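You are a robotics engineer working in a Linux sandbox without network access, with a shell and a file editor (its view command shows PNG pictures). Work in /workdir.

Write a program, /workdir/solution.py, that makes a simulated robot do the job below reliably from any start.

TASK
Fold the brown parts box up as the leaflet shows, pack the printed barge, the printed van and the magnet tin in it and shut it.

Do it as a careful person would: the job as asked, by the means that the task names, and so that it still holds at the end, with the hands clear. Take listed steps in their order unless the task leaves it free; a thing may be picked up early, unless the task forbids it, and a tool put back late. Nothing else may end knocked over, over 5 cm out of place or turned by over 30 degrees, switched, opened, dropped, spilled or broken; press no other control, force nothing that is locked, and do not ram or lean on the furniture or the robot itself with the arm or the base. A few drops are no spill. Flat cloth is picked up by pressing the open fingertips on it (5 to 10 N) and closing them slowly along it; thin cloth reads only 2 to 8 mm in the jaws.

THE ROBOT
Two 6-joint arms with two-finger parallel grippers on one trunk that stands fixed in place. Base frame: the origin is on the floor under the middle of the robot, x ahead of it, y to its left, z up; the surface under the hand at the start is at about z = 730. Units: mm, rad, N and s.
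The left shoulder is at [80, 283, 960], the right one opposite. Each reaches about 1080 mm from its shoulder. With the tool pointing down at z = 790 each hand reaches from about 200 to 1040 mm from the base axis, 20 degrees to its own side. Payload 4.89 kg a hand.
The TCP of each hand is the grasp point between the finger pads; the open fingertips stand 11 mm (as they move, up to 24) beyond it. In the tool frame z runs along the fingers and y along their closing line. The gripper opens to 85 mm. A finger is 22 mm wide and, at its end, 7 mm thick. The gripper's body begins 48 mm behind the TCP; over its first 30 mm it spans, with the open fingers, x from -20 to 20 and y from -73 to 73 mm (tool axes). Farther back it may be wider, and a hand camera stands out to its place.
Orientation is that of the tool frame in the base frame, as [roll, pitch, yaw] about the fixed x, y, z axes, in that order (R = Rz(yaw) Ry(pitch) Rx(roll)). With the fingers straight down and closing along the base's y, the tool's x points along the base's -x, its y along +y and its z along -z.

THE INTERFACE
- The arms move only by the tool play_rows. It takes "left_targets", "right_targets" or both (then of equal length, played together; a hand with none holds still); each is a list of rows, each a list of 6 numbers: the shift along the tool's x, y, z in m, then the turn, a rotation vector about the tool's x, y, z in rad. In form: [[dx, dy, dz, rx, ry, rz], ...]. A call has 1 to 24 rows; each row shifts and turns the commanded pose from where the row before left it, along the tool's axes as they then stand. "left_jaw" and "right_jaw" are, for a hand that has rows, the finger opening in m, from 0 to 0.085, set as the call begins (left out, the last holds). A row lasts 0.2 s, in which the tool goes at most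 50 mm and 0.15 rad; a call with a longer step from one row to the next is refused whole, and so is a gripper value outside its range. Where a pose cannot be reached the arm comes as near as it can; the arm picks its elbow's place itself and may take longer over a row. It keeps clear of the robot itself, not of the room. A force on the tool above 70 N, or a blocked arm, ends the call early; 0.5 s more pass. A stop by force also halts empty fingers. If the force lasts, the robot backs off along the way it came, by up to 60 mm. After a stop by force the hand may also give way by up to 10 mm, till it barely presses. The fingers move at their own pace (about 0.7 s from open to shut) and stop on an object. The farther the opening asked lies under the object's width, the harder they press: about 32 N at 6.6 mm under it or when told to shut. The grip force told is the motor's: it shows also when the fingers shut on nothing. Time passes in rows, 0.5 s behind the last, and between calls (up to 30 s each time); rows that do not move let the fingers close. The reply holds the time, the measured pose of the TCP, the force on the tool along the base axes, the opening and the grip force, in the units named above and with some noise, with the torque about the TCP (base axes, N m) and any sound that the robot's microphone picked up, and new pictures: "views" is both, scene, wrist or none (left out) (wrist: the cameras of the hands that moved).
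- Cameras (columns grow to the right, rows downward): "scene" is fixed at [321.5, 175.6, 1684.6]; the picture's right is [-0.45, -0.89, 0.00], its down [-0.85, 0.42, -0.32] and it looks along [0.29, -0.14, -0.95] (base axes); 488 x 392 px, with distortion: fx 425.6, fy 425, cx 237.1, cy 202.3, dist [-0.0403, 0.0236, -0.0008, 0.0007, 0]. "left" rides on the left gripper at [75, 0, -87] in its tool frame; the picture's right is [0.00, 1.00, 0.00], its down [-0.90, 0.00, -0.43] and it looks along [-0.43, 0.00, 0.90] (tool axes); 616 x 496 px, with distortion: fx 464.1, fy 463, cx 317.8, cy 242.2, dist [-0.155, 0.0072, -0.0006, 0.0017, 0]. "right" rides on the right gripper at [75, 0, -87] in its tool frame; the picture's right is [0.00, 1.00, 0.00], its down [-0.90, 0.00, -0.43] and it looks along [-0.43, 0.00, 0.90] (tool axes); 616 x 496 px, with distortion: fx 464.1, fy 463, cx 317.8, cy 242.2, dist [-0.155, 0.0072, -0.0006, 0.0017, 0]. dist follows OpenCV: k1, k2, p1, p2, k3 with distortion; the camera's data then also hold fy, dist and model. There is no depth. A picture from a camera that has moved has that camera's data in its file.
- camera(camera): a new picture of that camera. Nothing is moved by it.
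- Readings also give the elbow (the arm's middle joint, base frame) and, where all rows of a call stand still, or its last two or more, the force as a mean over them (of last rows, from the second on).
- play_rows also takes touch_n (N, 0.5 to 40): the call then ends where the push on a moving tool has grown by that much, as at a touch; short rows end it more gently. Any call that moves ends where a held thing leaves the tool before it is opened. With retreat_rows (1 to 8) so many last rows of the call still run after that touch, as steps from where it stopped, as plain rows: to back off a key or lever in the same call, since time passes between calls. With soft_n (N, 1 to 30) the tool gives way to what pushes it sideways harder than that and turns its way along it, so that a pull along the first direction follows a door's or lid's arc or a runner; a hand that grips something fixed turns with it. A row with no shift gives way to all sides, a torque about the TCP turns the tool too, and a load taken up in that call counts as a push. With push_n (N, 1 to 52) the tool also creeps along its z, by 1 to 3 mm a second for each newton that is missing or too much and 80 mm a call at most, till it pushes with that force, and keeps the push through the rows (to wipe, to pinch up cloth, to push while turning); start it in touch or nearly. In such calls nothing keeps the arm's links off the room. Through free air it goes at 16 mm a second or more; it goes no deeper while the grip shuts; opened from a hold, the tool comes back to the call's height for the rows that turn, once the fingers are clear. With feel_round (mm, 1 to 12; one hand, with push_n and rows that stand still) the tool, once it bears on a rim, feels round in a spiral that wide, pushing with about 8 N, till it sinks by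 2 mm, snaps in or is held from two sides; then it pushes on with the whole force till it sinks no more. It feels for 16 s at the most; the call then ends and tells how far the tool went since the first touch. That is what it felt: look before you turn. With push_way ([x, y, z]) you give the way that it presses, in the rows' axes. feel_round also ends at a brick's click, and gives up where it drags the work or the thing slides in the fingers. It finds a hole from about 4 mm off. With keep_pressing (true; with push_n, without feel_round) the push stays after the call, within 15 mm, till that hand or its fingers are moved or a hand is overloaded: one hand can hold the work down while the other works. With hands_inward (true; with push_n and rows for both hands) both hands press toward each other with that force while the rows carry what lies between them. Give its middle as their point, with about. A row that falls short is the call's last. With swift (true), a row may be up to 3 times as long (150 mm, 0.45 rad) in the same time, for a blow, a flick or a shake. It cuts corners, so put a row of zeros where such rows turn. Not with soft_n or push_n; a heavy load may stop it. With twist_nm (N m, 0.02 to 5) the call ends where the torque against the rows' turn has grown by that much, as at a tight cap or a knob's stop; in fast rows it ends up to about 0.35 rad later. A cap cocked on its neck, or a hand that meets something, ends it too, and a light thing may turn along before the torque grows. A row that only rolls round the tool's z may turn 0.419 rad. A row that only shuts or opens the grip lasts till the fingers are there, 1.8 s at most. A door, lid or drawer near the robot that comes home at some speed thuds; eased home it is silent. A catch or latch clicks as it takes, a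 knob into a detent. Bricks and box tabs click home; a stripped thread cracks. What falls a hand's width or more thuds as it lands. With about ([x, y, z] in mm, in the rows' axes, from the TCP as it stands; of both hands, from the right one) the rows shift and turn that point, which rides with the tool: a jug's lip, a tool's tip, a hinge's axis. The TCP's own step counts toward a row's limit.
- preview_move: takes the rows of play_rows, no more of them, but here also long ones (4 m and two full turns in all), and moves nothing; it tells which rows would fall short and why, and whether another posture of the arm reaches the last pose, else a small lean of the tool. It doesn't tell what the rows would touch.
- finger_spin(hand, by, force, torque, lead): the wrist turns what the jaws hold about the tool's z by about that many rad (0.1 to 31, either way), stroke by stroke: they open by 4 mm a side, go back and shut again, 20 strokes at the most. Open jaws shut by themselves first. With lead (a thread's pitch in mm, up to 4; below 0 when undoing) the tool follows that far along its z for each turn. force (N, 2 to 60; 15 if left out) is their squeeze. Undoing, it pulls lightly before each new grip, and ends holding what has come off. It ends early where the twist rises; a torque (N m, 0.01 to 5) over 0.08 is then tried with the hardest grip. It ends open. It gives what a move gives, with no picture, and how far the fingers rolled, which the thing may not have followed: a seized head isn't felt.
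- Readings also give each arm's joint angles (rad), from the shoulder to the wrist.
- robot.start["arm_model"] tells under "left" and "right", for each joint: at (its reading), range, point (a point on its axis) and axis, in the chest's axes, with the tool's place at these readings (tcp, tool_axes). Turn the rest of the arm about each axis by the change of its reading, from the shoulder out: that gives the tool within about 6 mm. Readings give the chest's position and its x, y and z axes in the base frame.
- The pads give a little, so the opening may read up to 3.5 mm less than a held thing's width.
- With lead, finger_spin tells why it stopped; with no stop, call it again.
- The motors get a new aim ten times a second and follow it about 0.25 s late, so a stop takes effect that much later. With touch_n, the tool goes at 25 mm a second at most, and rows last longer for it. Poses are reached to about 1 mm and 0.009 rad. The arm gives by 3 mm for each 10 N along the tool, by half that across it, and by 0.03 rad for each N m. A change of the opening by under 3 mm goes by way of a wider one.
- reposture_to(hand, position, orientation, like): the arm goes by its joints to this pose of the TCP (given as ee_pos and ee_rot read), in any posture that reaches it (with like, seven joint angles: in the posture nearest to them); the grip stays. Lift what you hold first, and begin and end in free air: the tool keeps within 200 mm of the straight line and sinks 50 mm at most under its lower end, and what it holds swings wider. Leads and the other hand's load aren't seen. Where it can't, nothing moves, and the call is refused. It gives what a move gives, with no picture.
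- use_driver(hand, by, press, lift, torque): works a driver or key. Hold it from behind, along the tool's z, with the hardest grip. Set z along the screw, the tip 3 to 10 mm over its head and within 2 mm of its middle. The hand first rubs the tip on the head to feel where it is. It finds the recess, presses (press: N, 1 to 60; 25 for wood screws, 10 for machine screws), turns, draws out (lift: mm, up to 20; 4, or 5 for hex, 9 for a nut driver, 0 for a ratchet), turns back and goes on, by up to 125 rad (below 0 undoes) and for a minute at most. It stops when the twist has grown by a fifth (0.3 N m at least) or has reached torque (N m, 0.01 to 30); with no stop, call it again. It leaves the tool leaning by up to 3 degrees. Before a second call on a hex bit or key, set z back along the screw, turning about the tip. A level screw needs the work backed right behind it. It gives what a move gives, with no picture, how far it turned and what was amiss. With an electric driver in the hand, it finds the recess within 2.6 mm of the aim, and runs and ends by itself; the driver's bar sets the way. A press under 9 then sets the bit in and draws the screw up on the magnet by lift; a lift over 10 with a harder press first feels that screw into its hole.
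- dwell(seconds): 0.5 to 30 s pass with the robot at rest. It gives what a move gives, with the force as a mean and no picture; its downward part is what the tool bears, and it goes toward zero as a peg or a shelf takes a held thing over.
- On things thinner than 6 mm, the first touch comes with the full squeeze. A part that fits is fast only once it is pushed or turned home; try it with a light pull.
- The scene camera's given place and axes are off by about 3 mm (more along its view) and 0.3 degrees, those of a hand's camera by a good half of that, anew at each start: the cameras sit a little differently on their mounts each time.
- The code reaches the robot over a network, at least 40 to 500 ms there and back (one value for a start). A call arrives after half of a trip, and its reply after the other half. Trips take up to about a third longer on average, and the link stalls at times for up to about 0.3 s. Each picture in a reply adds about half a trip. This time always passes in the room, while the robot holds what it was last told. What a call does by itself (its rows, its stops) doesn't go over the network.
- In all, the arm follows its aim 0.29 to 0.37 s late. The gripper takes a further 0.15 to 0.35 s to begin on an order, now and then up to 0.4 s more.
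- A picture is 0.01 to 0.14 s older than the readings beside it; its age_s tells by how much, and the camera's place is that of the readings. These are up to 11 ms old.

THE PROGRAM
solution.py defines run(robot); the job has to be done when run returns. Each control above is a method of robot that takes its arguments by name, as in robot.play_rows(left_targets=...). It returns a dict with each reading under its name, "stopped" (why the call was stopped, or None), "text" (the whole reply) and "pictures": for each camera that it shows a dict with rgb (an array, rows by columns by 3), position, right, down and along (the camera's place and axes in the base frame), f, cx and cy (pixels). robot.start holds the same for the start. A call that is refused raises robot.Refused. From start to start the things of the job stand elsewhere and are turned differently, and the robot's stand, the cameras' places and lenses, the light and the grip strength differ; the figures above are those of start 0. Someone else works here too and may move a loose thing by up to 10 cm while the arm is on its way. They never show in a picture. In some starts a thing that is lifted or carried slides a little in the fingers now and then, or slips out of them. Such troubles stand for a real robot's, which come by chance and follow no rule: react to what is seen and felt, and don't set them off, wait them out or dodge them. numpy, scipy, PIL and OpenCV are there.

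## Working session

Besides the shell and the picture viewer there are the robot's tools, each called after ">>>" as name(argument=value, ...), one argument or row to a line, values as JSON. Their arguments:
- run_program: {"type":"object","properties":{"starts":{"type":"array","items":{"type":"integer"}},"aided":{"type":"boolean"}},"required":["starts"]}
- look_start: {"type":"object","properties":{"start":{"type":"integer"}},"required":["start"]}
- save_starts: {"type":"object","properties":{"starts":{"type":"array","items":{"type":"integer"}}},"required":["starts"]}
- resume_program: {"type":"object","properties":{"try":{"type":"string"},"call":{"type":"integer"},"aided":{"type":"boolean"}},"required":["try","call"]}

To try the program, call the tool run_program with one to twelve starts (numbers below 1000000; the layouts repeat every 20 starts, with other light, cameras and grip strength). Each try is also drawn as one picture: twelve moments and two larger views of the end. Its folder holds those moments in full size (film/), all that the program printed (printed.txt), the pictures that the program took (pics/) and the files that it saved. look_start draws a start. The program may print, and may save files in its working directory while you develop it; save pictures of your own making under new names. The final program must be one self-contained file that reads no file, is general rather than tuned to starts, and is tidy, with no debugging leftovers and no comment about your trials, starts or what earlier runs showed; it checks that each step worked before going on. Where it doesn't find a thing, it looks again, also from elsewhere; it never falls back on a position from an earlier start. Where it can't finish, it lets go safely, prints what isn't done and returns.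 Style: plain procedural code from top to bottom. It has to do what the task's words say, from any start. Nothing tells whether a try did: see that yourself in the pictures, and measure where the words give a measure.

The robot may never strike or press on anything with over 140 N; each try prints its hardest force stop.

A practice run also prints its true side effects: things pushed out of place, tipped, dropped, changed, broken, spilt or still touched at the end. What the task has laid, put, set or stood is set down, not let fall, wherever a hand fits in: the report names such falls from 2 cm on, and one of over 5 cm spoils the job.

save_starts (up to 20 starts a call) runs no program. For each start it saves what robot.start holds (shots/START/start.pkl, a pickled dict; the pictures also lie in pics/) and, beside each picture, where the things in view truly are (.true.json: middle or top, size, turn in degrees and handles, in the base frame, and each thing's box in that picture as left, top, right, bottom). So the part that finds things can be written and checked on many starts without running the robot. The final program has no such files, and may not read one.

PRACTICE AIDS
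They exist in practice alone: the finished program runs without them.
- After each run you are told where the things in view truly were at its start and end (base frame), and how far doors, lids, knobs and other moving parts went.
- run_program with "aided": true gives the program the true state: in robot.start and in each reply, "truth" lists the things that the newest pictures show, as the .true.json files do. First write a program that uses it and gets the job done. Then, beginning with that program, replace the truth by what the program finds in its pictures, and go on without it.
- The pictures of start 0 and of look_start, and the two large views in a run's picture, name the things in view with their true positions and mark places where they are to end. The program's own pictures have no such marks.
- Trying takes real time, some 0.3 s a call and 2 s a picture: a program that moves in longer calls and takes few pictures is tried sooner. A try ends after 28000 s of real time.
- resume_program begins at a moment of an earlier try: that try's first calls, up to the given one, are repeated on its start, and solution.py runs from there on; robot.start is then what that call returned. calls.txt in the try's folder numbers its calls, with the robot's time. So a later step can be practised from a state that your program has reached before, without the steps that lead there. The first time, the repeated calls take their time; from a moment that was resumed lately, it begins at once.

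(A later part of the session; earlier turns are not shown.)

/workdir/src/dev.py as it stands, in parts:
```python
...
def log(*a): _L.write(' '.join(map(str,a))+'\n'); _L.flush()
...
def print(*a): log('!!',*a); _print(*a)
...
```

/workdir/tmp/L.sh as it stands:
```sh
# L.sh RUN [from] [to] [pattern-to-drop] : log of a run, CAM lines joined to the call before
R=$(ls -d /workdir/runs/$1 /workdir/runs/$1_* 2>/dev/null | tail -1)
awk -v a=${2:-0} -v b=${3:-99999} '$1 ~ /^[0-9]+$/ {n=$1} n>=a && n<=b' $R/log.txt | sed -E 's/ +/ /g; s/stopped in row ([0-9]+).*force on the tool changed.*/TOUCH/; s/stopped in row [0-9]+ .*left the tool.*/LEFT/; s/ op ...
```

```bash
cd /workdir && grep -n "CHECKPOINT j2\|!!" runs/038_start4/log.txt; N=$(grep "CHECKPOINT j2" runs/038_start4/log.txt | awk '{print $NF}'); DROP='(l|r)be=[0-9-]+ ?' sh tmp/L.sh 038_start4 $N $((N+52))
```

```text
176:== CHECKPOINT j2 call 131
213:!! fold_front: the jaws do not go over the front wall
255:!! fold_front: the box is not to be seen
281:!! fold_front: the box is not to be seen
 | lfe=87 ls=92 rfe=86 rs=92
 fit 0.91 [ 631.4 -103.7 324.3] {'ls': 94, 'lfe': 105, 'lbe': 105} 0.9s
 SEE right True err [-0.6 1.3] 0.3
 ITEMS ['van', 'barge', 'tin'] van (array([-3.3, 1.6]), -1)
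== CHECKPOINT j2 call 131
132 glide r [ -41.2 -493.2 318.9] F[ 0.1 -0. 0.1] op85.3 
133 glide l [-31.7 48.6 94.8] F[-0. -0.3 -0.3] 
134 pin l [-11.2 35.4 34.5] F[-0.3 -0.6 -0.5] 
135 pin l [-11.2 35.5 28.4] F[-5.4 -1.7 22.1] 
136 glide r [ -0.9 -100.2 231.5] F[-0.3 0.3 0. ] | lfe=87 ls=92 rfe=86 rs=92
 fit 0.94 [ 631.8 -104.8 324.3] {} 0.4s
 SEE right True err [-0.2 0.2] 0.3
138 glide r [ 37. -174.6 89.8] F[ 0.1 -0. 0.4] 
139 glide r [ 35.4 -174.1 31.9] F[-0.4 -0.1 0.5] 
140 touch_table r [ 36.3 -174.8 24.2] F[ 0.1 -0. -0.6] TOUCH
141 lift_edge<fold_front r [ 36.7 -174.8 23.9] F[-0.5 -0.5 1.8] 
142 push_and_lift r [ 37. -169.5 23.9] F[-0.5 -8.4 2.9] 
143 push_and_lift r [ 36.4 -138.7 68.1] F[ 0.3 -4.1 2.8] 
144 lift_edge<fold_front r [ 36.3 -175.2 67.2] F[-0.5 -0.9 -0.5] 
145 glide r [ 36.3 -175.7 54. ] F[ 0.2 -0.3 0.1] 
146 fold_front r [ 35.9 -79.8 99.8] F[ 1. -2.9 2.9] 
147 fold_front r [ 35.6 -44.8 88.3] F[-0.5 -0.2 3.7] | fw=78 iw=54 lfe=89 ls=90 rfe=89 rs=90 wt=29
149 fold_front r [ 35.5 -35.4 66.9] F[ 0.1 -0. 6.5] | fw=81 iw=64 lfe=89 ls=90 rfe=89 rs=90 wt=65
151 fold_front r [ 35.8 -30.5 37.1] F[-0.5 8.5 9.1] | fw=88 iw=73 lfe=90 ls=90 rfe=90 rs=90 wt=89
153 fold_front r [ 36.7 -32.4 29.7] F[-2.7 20.1 22.8] | fw=88 iw=82 lfe=90 ls=90 rfe=90 rs=90 wt=83
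155 glide l [-13. 36.5 36.9] F[-0.6 0.5 0.2] 
156 glide l [-13.4 35.7 97.7] F[-0.6 0. 0.3] 
157 glide l [-98.7 -57.6 138.3] F[-0. 0.4 0. ] 
158 pin<fold_front l [-67.4 -59.1 83.2] F[-0.2 -0.5 0.7] 
159 pin<fold_front l [-67.3 -57.4 67.5] F[-0.4 3.4 4.7] 
160 wait<fold_front l [-67.2 -56.6 65. ] F[-2.6 7.2 29.6] r [ 36.8 -37.9 26.5] F[-0.8 5.8 18.8] op0.0 | fw=89 iw=61 lfe=90 ls=90 rfe=90 rs=90 wt=97
162 fold_front r [ 35.6 -29.3 32. ] F[ 0.3 -0.1 0.5] 
163 glide r [ 35.3 -29.7 106.6] F[0.4 0.4 0.3] 
164 glide r [ 36.1 -58. 101.6] F[-0.1 -0.3 -0.4] op31.8 
165 pinch_tab<fold_front r [ 36.2 -58.3 70.6] F[ 0.3 -0.3 1.1] op31.8 TOUCH
!! fold_front: the jaws do not go over the front wall
166 glide<let_go r [ 37.2 -59.3 160.8] F[0.2 0.1 0. ] op31.8 
167 glide l [-67.3 -58.9 72.1] F[ 0.4 -0.6 0.7] 
168 glide<let_go l [-125.4 -59.2 140.8] F[-0.3 -0.3 0.2] 
169 glide l [-600. 287.1 322.7] F[-0.4 -1.2 -0.2] 
170 glide r [ -24. -396.6 283.3] F[0.4 0.5 0.8] op31.8 
171 glide r [ -41.4 -492.7 318.5] F[-0.6 0.1 -0.4] op31.8 | 
 fit 0.77 [ 622. -121.3 323.2] {'fw': 59, 'iw': 140} 0.4s
 SEE scene True err [-1. -1.3] 0.2
173 glide r [ 12.8 68.7 267.8] F[0.3 1.2 0.3] op85.5 | fw=51 iw=44 lfe=88 ls=91 rfe=88 rs=90 wt=57
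 fit 0.74 [ 622.2 -120.2 323.5] {'fw': 58, 'iw': 155} 0.9s
 fit 0.73 [ 622.9 -120.5 323.4] {'fw': 52, 'iw': 155} 0.7s
 fit 0.29 [713.2 3.8 143. ] {'fw': 59, 'iw': 140} 0.8s
 SEE right True err [-0.8 -0.2] 0.5
 ITEMS ['van', 'barge', 'tin'] van (array([-4.1, 1.8]), -1)
 ITEMS ['van', 'barge', 'tin'] van (array([-1.8, -3.2]), -1) barge (array([-2.8, 1.8]), 0) tin (array([-1.8, -2.2]), -1)
 PLACE [ 637.2 -105.2 323.5] [15. 15. 0.] 0s
175 glide r [ -39.5 -474.9 320.9] F[-0.7 -0.1 0.1] op85.5 
176 glide r [ 2.9 -20.9 96.8] F[-0.3 0.3 0.2] 
177 slide_box<make_room r [ 0.8 -20.5 28.5] F[0. 1. 0.2] TOUCH
178 slide_box<make_room r [ 3.5 -0.4 28.3] F[-0.5 -2.5 7. ] 
179 slide_box<make_room r [ 0. -20.7 95. ] F[ 0.4 -1.1 0.2] 
180 glide r [ 11.4 67.9 269.5] F[ 0.3 -0.3 -0.3] op85.1 | fw=51 iw=44 lfe=88 ls=91 rfe=88 rs=90 wt=57
 fit 0.73 [ 633.4 -111.2 323.5] {} 0.3s
 fit 0.76 [ 631.5 -110.8 323.1] {} 0.4s
 fit 0.28 [724.4 12.5 143. ] {} 0.4s
 SEE right True err [-2.5 -0.8] 0.1
 ITEMS ['van', 'barge', 'tin'] van (array([-4.8, 2.9]), -1)
 PLACE [ 631.5 -110.8 323.1] [0. 0. 0.] 0s
182 glide r [ -37.4 -487.4 320.6] F[-0.9 -0. 0.9] op85.1 
183 glide l [-33. 48.4 92.2] F[0. 0.5 0.1] 
```

```bash
cd /workdir && for s in 3 7 14 16; do echo; echo == $s; N=$(grep "CHECKPOINT j2" runs/038_start$s/log.txt | awk '{print $NF}');M=$(grep "CHECKPOINT j3" runs/038_start$s/log.txt | awk '{print $NF}'); DROP='(l|r)(be|s)=[0-9-]+ ?' sh tmp/L.sh 038_start$s $((N+14)) $((M-4)) | grep "fold_front\|pinch\|pin " ; done
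```

```text
== 3
161 lift_edge<fold_front l [ 35.9 -178.7 65.8] F[-0.8 -0. 0.4] 
163 fold_front l [ 36.3 -79.7 100.1] F[-0.1 -2.8 2.2] 
164 fold_front l [ 36. -43.9 88.3] F[ 0.3 -0.3 3.4] | fw=84 iw=57 lfe=90 rfe=89 wt=22
166 fold_front l [ 35.4 -35.6 65.9] F[-0.2 0.5 5.9] | fw=83 iw=105 lfe=89 rfe=89 wt=25
168 fold_front l [ 35.9 -33.3 33.2] F[1.1 3.9 5.1] | fw=91 iw=132 lfe=90 rfe=90 wt=30
170 fold_front l [ 35.9 -37.8 26.4] F[ 2.2 10.2 23.7] | fw=91 iw=127 lfe=90 rfe=90 wt=43
175 pin<fold_front r [-68.1 -58.5 84. ] F[ 0.5 -1.1 0.9] 
176 pin<fold_front r [-69.2 -58.7 76.7] F[ 2.8 5.9 22.9] 
177 wait<fold_front l [ 35.3 -39.2 26.7] F[ 0.4 5.1 21.3] r [-69. -58.8 75.6] F[ 1.4 7.2 29.1] op0.0 | fw=90 iw=113 lfe=90 rfe=90 wt=58
179 fold_front l [ 36.7 -29.2 32. ] F[ 0.5 -0.2 -0.3] 
182 pinch_tab<fold_front l [ 36.7 -58.2 31.1] F[ 0. 0.1 -0.9] op31.9 
183 pinch_tab<fold_front l [ 36.9 -58.5 31.5] F[ 2.6 -1.8 1.8] op16.4 
184 pinch_tab<fold_front l [ 36.8 -59.7 31.3] F[ 0.5 -6.2 0.6] op9.5 
185 pinch_tab<fold_front l [ 36.9 -59.4 31.7] F[-0.9 0.2 -0.1] op21.9 heard: click, click

== 7
142 lift_edge<fold_front r [ 36.4 -175.8 67.2] F[-0. 0.1 -0.3] 
144 fold_front r [ 33.7 -80.4 100. ] F[ 0.2 -2.2 3. ] 
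145 fold_front r [ 34.3 -45.2 88.1] F[ 0.5 -0.9 3. ] | fw=74 iw=71 lfe=89 rfe=89 wt=18
147 fold_front r [ 35.1 -36.1 66.8] F[-0. 1.1 6.8] | fw=80 iw=112 lfe=89 rfe=89 wt=17
149 fold_front r [ 35.8 -32.4 35.7] F[-1.3 6.4 6.5] | fw=91 iw=134 lfe=90 rfe=90 wt=30
151 fold_front r [ 35.1 -38.9 26.5] F[-0.4 0.6 20.4] | fw=91 iw=125 lfe=90 rfe=90 wt=50
156 pin<fold_front l [-66.9 -55.4 85.6] F[-0.6 1.2 0.3] 
157 pin<fold_front l [-67.2 -55.2 75. ] F[-1. -0.9 17.5] 
158 wait<fold_front l [-67.5 -55.2 74.6] F[-1.1 -3.2 30. ] r [ 35. -38.7 26.4] F[ 1. -0.4 22. ] op0.1 | fw=90 iw=107 lfe=90 rfe=90 wt=69
160 fold_front r [ 34.7 -28.2 32.1] F[-0.1 -0.2 0.2] 
163 pinch_tab<fold_front r [ 37.4 -59.8 30.6] F[ 0.5 -0.8 -0.2] op32.0 
164 pinch_tab<fold_front r [ 37.4 -58.6 30.5] F[ 1. 2.4 -0.2] op14.4 
165 pinch_tab<fold_front r [ 37.6 -59.5 30.7] F[1. 2.6 0.2] op9.4 
166 pinch_tab<fold_front r [ 37.5 -59.9 31. ] F[ 0.3 -0.4 -0.2] op21.9 
167 pinch_tab<fold_front r [ 37.4 -59.8 30.7] F[-0.7 -0.5 -0.4] op13.8 
168 pinch_tab<fold_front r [ 37.6 -59.3 31. ] F[1.9 1.6 0.7] op9.6 
169 pinch_tab<fold_front r [ 37.5 -59.6 30.3] F[-0.1 0.2 0.3] op21.9 
170 pinch_tab<fold_front r [ 37.3 -59.9 30.6] F[-0.9 0.1 -0.1] op14.1 
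171 pinch_tab<fold_front r [ 37.6 -59. 30.8] F[-0.9 1.2 -1. ] op9.5 
172 pinch_tab<fold_front r [ 37.2 -59.6 30.3] F[-0.5 0.9 1. ] op22.0 heard: click, click

== 14
125 lift_edge<fold_front r [ 36.2 -176.8 64.6] F[ 0.1 -0.8 -0.4] 
127 fold_front r [ 36.9 -79.5 100.3] F[ 0.1 -2.7 2.8] 
128 fold_front r [ 36.9 -45. 88. ] F[-1.1 -0.3 2.3] | fw=74 iw=71 lfe=89 rfe=88 wt=18
130 fold_front r [ 37.6 -35.8 67.2] F[-1. -0.3 7.3] | fw=80 iw=110 lfe=89 rfe=89 wt=18
132 fold_front r [ 37.7 -32.7 36.2] F[-0.9 6.7 6.7] | fw=91 iw=132 lfe=90 rfe=90 wt=33
134 fold_front r [ 37.3 -38.6 26.5] F[ 0.4 2.7 18.9] | fw=91 iw=124 lfe=90 rfe=90 wt=51
139 pin<fold_front l [-66.8 -56.8 84.5] F[-0.2 -1. -0.4] 
140 pin<fold_front l [-67.2 -55.6 74.9] F[-1.2 0.5 17.5] 
141 wait<fold_front l [-67.5 -55.7 74.4] F[-2.4 -1.9 29.2] r [ 37.3 -38.8 26.5] F[ 1.2 3.4 18.6] op0.0 | fw=90 iw=107 lfe=90 rfe=90 wt=69
143 fold_front r [ 36.5 -30. 32.5] F[-0.2 -0.1 -0.1] 
146 pinch_tab<fold_front r [ 35.2 -58. 31.5] F[0.5 0. 0.2] op32.2 
147 pinch_tab<fold_front r [ 35.7 -58.1 31.5] F[0.5 1.7 0.9] op13.9 
148 pinch_tab<fold_front r [ 35.6 -58.6 31.6] F[ 0.2 1.3 -0.1] op9.6 
149 pinch_tab<fold_front r [ 35. -58.2 31.1] F[ 0.8 -0.1 0.9] op22.1 heard: click, click

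== 16
137 lift_edge<fold_front r [ 37.3 -174. 66.7] F[-0.3 -0.9 0.3] 
139 fold_front r [ 36.2 -79.6 100.1] F[-1.3 -1.8 3.5] 
140 fold_front r [ 35.9 -45. 87.2] F[ 1.1 -1.1 2.7] | fw=69 iw=66 lfe=90 rfe=88 wt=28
142 fold_front r [ 36. -36.5 69. ] F[-0.7 0.1 10.2] | fw=77 iw=97 lfe=89 rfe=89 wt=30
144 fold_front r [ 36.9 -32.2 34.6] F[0.5 6.8 6.3] | fw=91 iw=129 lfe=90 rfe=90 wt=41
146 fold_front r [ 36.2 -38.6 26.7] F[-1.9 2.5 18.9] | fw=91 iw=122 lfe=90 rfe=90 wt=56
151 pin<fold_front l [-67.4 -59.5 83.8] F[ 0.2 -0.1 0.5] 
152 pin<fold_front l [-67.4 -59.3 73.4] F[-0.5 -1.5 15.6] 
153 wait<fold_front l [-66.9 -62.4 69. ] F[ -2.5 -11.2 29.6] r [ 36.6 -38.7 26.6] F[-0.6 2.7 19.7] op0.0 | fw=91 iw=120 lfe=90 rfe=90 wt=58
155 fold_front r [ 36.4 -30.3 32.5] F[0.6 1.1 0.4] 
158 pinch_tab<fold_front r [ 34.9 -57.7 32.2] F[0.8 1.8 2.1] op32.3 
159 pinch_tab<fold_front r [ 34.9 -57.4 33.1] F[-1.2 2.4 4.4] op16.3 
160 pinch_tab<fold_front r [ 35.3 -57. 33. ] F[0.9 2.9 3. ] op10.4 
161 pinch_tab<fold_front r [ 35.1 -56.7 33.3] F[-0. 0.4 0.2] op22.3 
162 pinch_tab<fold_front r [ 35.1 -56.9 32.7] F[ 0. -0.7 0.3] op13.4 
163 pinch_tab<fold_front r [ 35.3 -55.8 33.2] F[-0.6 3.9 0.1] op9.8 
164 pinch_tab<fold_front r [ 35.5 -56.8 32.9] F[-0.5 0.3 0.1] op22.4 
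165 pinch_tab<fold_front r [ 35.2 -56.9 33.3] F[ 0.5 0.5 -0.3] op13.7 heard: click, click
166 pinch_tab<fold_front r [ 35.2 -56.1 33.1] F[-0.9 4.2 0.1] op10.1 
167 pinch_tab<fold_front r [ 34.8 -56.3 33.5] F[-0.6 0.4 0.3] op22.3 
```

```bash
cd /workdir && grep -n "CHECKPOINT\|!!\|PLACE" runs/038_start15/log.txt | cut -c1-220; N=$(grep -B3 "!!" runs/038_start15/log.txt | head -3 | grep -E '^[0-9]+ ' | tail -1 | awk '{print $1}'); DROP='(l|r)be=[0-9-]+ ?' sh tmp/L.sh 038_start15 $((N-14)) $((N+3)) XXXX
```

```text
38:== CHECKPOINT j0 call 22
39:   PLACE [ 410.8 -174.9  308.1] [ 75. 180.   0.] 18s
65:   PLACE [ 405.8 -169.9  305.2] [30. 90.  0.] 1s
78:   PLACE [ 404.8 -176.   303.2] [15. 45.  0.] 1s
90:   PLACE [ 409.1 -179.5  302.7] [15. 30.  0.] 1s
102:   PLACE [ 414.9 -169.3  302.2] [15. 30.  0.] 0s
114:   PLACE [ 408.  -186.   302.1] [0. 0. 0.] 0s
149:!! fold_side: stopped in row 3 (right hand): the force on the tool passed its limit at 70 N (the readings are from after the stop); the commanded pose is now the measured one
208:== CHECKPOINT j1 call 155
258:== CHECKPOINT j2 call 199
263:!! fold_front: the left hand cannot look there
283:!! fold_front: the left hand cannot look there
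303:!! fold_front: the left hand cannot look there

94 touch_table r [141.7 -0.1 23.9] F[-0.3 0.2 0.2] TOUCH
95 lift_edge<fold_side r [142.4 0.5 24. ] F[-0.2 1.2 5. ] 
96 push_and_lift r [136.6 0.9 23.7] F[2.7 0.3 3.9] 
97 push_and_lift r [133.6 0.7 24.1] F[ 2.5 -0.7 4.3] 
98 push_and_lift r [131.3 1. 23.9] F[5.6 0. 5.3] 
99 push_and_lift r [128. 1.1 24.1] F[6.5 0.2 4.4] 
100 lift_edge<fold_side r [163.3 0.3 23.9] F[-4.2 -1.5 5.2] 
101 glide r [144.2 0.7 30.2] F[1.3 0.1 0.1] 
102 touch_table r [142.1 0.2 24. ] F[ 0. 0. -0.1] TOUCH
103 lift_edge<fold_side r [142.5 -0. 23.9] F[-1. -0.6 5. ] 
104 push_and_lift r [136.2 0.1 24. ] F[ 2.1 -1.1 4. ] 
105 push_and_lift r [133.5 0.2 23.8] F[2.6 0.2 4.5] 
106 push_and_lift r [130.4 0.2 23.8] F[ 5.9 -0.3 4.6] 
107 push_and_lift r [128. 0.1 23.7] F[ 5.3 -0. 4. ] 
108 lift_edge<fold_side r [134.5 -0.4 23.9] F[-1.1 -1. 1.5] stopped in row 3 (right hand): the force on the tool passed its limit at 70 N (the readings are from after the
!! fold_side: stopped in row 3 (right hand): the force on the tool passed its limit at 70 N (the readings are from after the stop); the commanded pose is now the measured one
109 glide<let_go r [134.4 -0.1 113.2] F[ 0.7 0.4 -0.6] 
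110 glide l [-29.5 1.6 49.7] F[ 0.3 -0.7 -0.6] 
111 glide<let_go l [-75. 1.8 127.5] F[-0.1 -0.1 0. ] 
```

```bash
cd /workdir && DROP='(l|r)be=[0-9-]+ ?' sh tmp/L.sh 038_start15 23 93 | grep -v "ITEMS\|glide" | head -70; ls runs/038_start15/ runs/038_start15/film | head -40
```

```text
26 pick r [-130.8 202.3 27. ] F[-0.5 0.5 0.7] op52.7 
27 pick r [-130.7 202.3 27.1] F[-0.3 0.7 0.8] op31.3 
30 set_down r [214.8 136.8 26.9] F[0.6 0.3 0.4] op30.7 TOUCH
31 set_down r [214.8 136.8 26.9] F[-0.2 0.8 -0.3] op39.6 
37 slide_box<make_room r [ 5. -16.3 28.8] F[ 0.2 -0.1 1.3] TOUCH
38 slide_box<make_room r [-62.1 106.2 28.3] F[ 0.8 -4.8 8.6] 
39 slide_box<make_room r [-89. 153.5 28.4] F[ 0.9 -3.5 6.8] 
40 slide_box<make_room r [ 6.1 -18. 95.9] F[-0.2 -0.2 1.3] 
 fit 0.92 [ 375.8 -259.9 305.2] {} 0.4s
 SEE right True err [-1.2 -0.9] 0.2
 PLACE [ 405.8 -169.9 305.2] [30. 90. 0.] 1s
48 slide_box<make_room r [ 0.6 -19.5 28.6] F[ 1.4 -0. 1.7] TOUCH
49 slide_box<make_room r [-56.7 55.4 28.2] F[ 3.9 -5.1 12.9] 
50 slide_box<make_room r [ -1.2 -19.8 94.2] F[ 0. -1.4 0.1] 
 fit 0.95 [ 389.8 -221. 303.2] {} 0.5s
 SEE right True err [-1.2 -1. ] 0.2
 PLACE [ 404.8 -176. 303.2] [15. 45. 0.] 1s
56 slide_box<make_room r [ 0.7 -21.8 28.8] F[0. 0. 1.3] TOUCH
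57 slide_box<make_room r [-27.6 17.3 28.3] F[ 2. -2.9 8.7] 
58 slide_box<make_room r [ -0.6 -19.8 95.3] F[0.6 0.4 0.3] 
 fit 0.95 [ 394.1 -209.5 302.7] {} 0.3s
 SEE right True err [-0.9 -0.5] -0.3
 PLACE [ 409.1 -179.5 302.7] [15. 30. 0.] 1s
64 slide_box<make_room r [ -1.1 -18.3 28.6] F[0.2 0.1 1.7] TOUCH
65 slide_box<make_room r [-18.6 9.8 28.4] F[ 1.3 -2.6 7.5] 
66 slide_box<make_room r [ -0.8 -18.2 95.8] F[ 0.1 -0.2 -0.3] 
 fit 0.95 [ 399.9 -199.3 302.2] {} 0.2s
 SEE right True err [-2.1 -1.3] 0.2
 PLACE [ 414.9 -169.3 302.2] [15. 30. 0.] 0s
72 slide_box<make_room r [ -0.2 -20.2 28.6] F[ 0.4 -0.8 -0.3] TOUCH
73 slide_box<make_room r [-17.3 7.8 28.2] F[ 2.7 -4. 10.2] 
74 slide_box<make_room r [ -1. -21.2 95.7] F[ 0.5 -0.7 0.7] 
 fit 0.94 [ 408. -186. 302.1] {} 0.2s
 SEE right True err [ 0. -0.] 0.1
 PLACE [ 408. -186. 302.1] [0. 0. 0.] 0s
80 pin l [-29.8 0.6 34.1] F[-0.4 0.3 0.5] 
81 pin l [-29.9 0.6 28.5] F[-5. -0.6 23.5] 
 fit 0.92 [ 406.9 -186.2 302.1] {} 0.3s
 SEE right True err [-2.1 -0.2] 0.1
87 touch_table r [143.5 0.2 24.2] F[ 0.2 -0.2 0.3] TOUCH
88 lift_edge<fold_side r [144.3 0.9 24. ] F[-0.5 0.5 1.7] 
89 push_and_lift r [137.7 0.3 23.9] F[8.2 1.7 4.5] 
90 push_and_lift r [137.6 0.4 24. ] F[12.4 -0.3 4.1] 
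91 push_and_lift r [114.5 0.5 58.5] F[ 3.3 2.5 -0.1] 
92 lift_edge<fold_side r [149.4 0.2 59. ] F[ 0.5 -1. -0.3] 
runs/038_start15/:
calls.txt
ck_j0.pkl
ck_j1.pkl
ck_j2.pkl
film
film.png
log.txt
pics
printed.txt
solution.py

runs/038_start15/film:
00_0s.png
01_29s.png
02_57s.png
03_111s.png
04_143s.png
05_192s.png
06_249s.png
07_310s.png
08_366s.png
09_512s.png
10_633s.png
11_729s.png
```

```bash
cd /workdir && cat > tmp/t5.py <<'E'
import glob,re,numpy as np
np.set_printoptions(suppress=True,precision=1,linewidth=200)
for run in sorted(glob.glob('runs/03[68]_*')):
    L=open(run+'/log.txt').read().split('\n')
    for i,l in enumerate(L):
        if l.startswith('   PLACE') and '[0. 0. 0.]' not in l:
            a,b=[np.array(x.split(),float) for x in re.findall(r'\[([^\]]*)\]',l)]
            F=[];seen=0
            for m in L[i+1:]:
                if 'PLACE' in m or 'CHECK' in m: break
                if re.search(r's slide_box<',m) and 'stopped' not in m:
                    f=[np.array(x.split(),float) for x in re.findall(r'F\[([^\]]*)\]',m)]
                    if f[0][2]>3: F=f
                    seen=1
                if seen and m.startswith('   fit'):
                    p=np.array(m[m.find('[')+1:m.find(']')].split(),float)
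                    print(run[9:],'want',b,'miss',p-a,' '.join('%.1f/%.1f'%(np.hypot(*f[:2]),f[2]) for f in F)); break
E
python3 tmp/t5.py; grep -h "push_and_lift" runs/038_*/log.txt | awk '{print}' | grep -v "  2[34]\.[0-9 ]\]" | wc -l
```

```text
start2 want [-75.  75. -60.] miss [ 18.4 -53.4  30.5] 2.9/5.9 2.5/6.2
start2 want [  0.  45. -20.] miss [  0.  -34.5  13.6] 3.9/6.0 3.4/5.8
start2 want [30. 30.  0.] miss [-13.9 -15.7  -0.5] 3.5/7.2
start2 want [15. 15.  0.] miss [-4.3 -5.  -0.4] 3.5/8.6
start2 want [-30. -15.   0.] miss [10.5  6.3  0.5] 2.5/6.4
start20 want [ 0. 15. 20.] miss [ -2.3  -3.9 -11. ] 3.5/6.7 3.1/6.0
start20 want [ 15. -60.   0.] miss [-3.1 15.7 -0.1] 2.6/6.5
start20 want [ 15. -30.   0.] miss [-4.2 12.8  0.6] 4.1/8.2
start3 want [-60. -90.   0.] miss [28.7 34.2 -0.4] 2.7/7.9
start3 want [-30. -30.   0.] miss [11.4  9.6  1.1] 2.2/5.9
start3 want [ 0. 15.  0.] miss [ 0.5 -6.4  0.6] 1.7/5.8
start14 want [-15. -15.   0.] miss [5.4 4.7 0.3] 2.3/4.3
start14 want [-120.  -30.   20.] miss [15.5  7.8 -5.5] 1.0/6.1 4.5/6.9
start14 want [-30.   0.   0.] miss [12.5  0.5 -0.7] 3.0/4.5
start14 want [-15.   0.   0.] miss [ 7.1 -0.1 -0.2] 1.9/5.8
start14 want [-15.   0.   0.] miss [ 7.3  0.5 -0.3] 2.7/4.0
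start15 want [ 75. 180.   0.] miss [-35.  -85.   -2.9] 3.6/6.8
start15 want [30. 90.  0.] miss [-16.  -51.1  -2. ] 6.4/12.9
start15 want [15. 45.  0.] miss [-10.7 -33.5  -0.5] 3.5/8.7
start15 want [15. 30.  0.] miss [ -9.2 -19.8  -0.5] 2.9/7.5
start15 want [15. 30.  0.] miss [ -6.9 -16.7  -0.1] 4.8/10.2
start16 want [30. 45.  0.] miss [ -8.2 -15.9  -0.5] 5.0/11.0
start16 want [15. 15.  0.] miss [-5.7 -7.5  0. ] 2.1/6.2
start16 want [ 0. 15.  0.] miss [ 0.8 -5.2 -0.5] 5.3/10.0
start16 want [-75. -45.   0.] miss [15.4  5.2  0. ] 3.9/7.9
start16 want [  0. -15.   0.] miss [0.4 6.1 0.7] 2.4/6.4
start19 want [-75.  15.   0.] miss [33.8 -6.6 -0.5] 3.4/6.8
start19 want [-30.   0.   0.] miss [13.3 -0.2 -0.3] 3.5/4.1
start3 want [-60. -90.   0.] miss [28.8 35.5 -0.4] 3.8/9.0
start3 want [-30. -30.   0.] miss [13.9 11.7  0.2] 2.4/4.8
start3 want [-15. -15.   0.] miss [7.2 6.  0. ] 3.2/5.9
start3 want [45. 90. 20.] miss [  3.2 -20.3  -8.7] 4.0/7.1 3.0/8.6
start3 want [ 0. 30. 20.] miss [  5.2 -10.7 -11.5] 2.8/5.7 5.1/8.0
start4 want [45. 60.  0.] miss [-13.5 -24.8   0.1] 4.8/9.9
start4 want [15. 15.  0.] miss [-6.  -7.8  0. ] 2.7/6.8
start4 want [ 0. 15.  0.] miss [ 1.6 -6.5 -0.3] 3.5/7.3
start4 want [15.  0.  0.] miss [-7.1  1.4  0.1] 2.4/5.8
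start4 want [15. 15.  0.] miss [-3.8 -6.   0. ] 2.5/7.0
start7 want [45. 15. 20.] miss [ -9.6  -2.  -10.1] 3.5/5.5 2.5/7.5
start7 want [ 0.  0. 20.] miss [  1.    0.1 -16.8] 3.1/4.0 2.9/5.5
start7 want [-60.   0.   0.] miss [21.8  0.9 -1.2] 3.1/6.2
start7 want [-15.   0.   0.] miss [ 6.8 -0.9  0.3] 2.1/3.9
start9 want [-105.  -75.    0.] miss [50.4 31.3 -0.3] 2.6/7.1
start9 want [-30.  15.   0.] miss [11. -6.  1.] 3.0/4.9
start9 want [-15.   0.   0.] miss [ 7.  -0.3  0.2] 1.9/6.0
start9 want [-15. -15.   0.] miss [ 8.4  6.2 -0.1] 3.5/7.1
start9 want [-15.   0.   0.] miss [ 7.7 -1.1  0.1] 1.8/4.5
46
```

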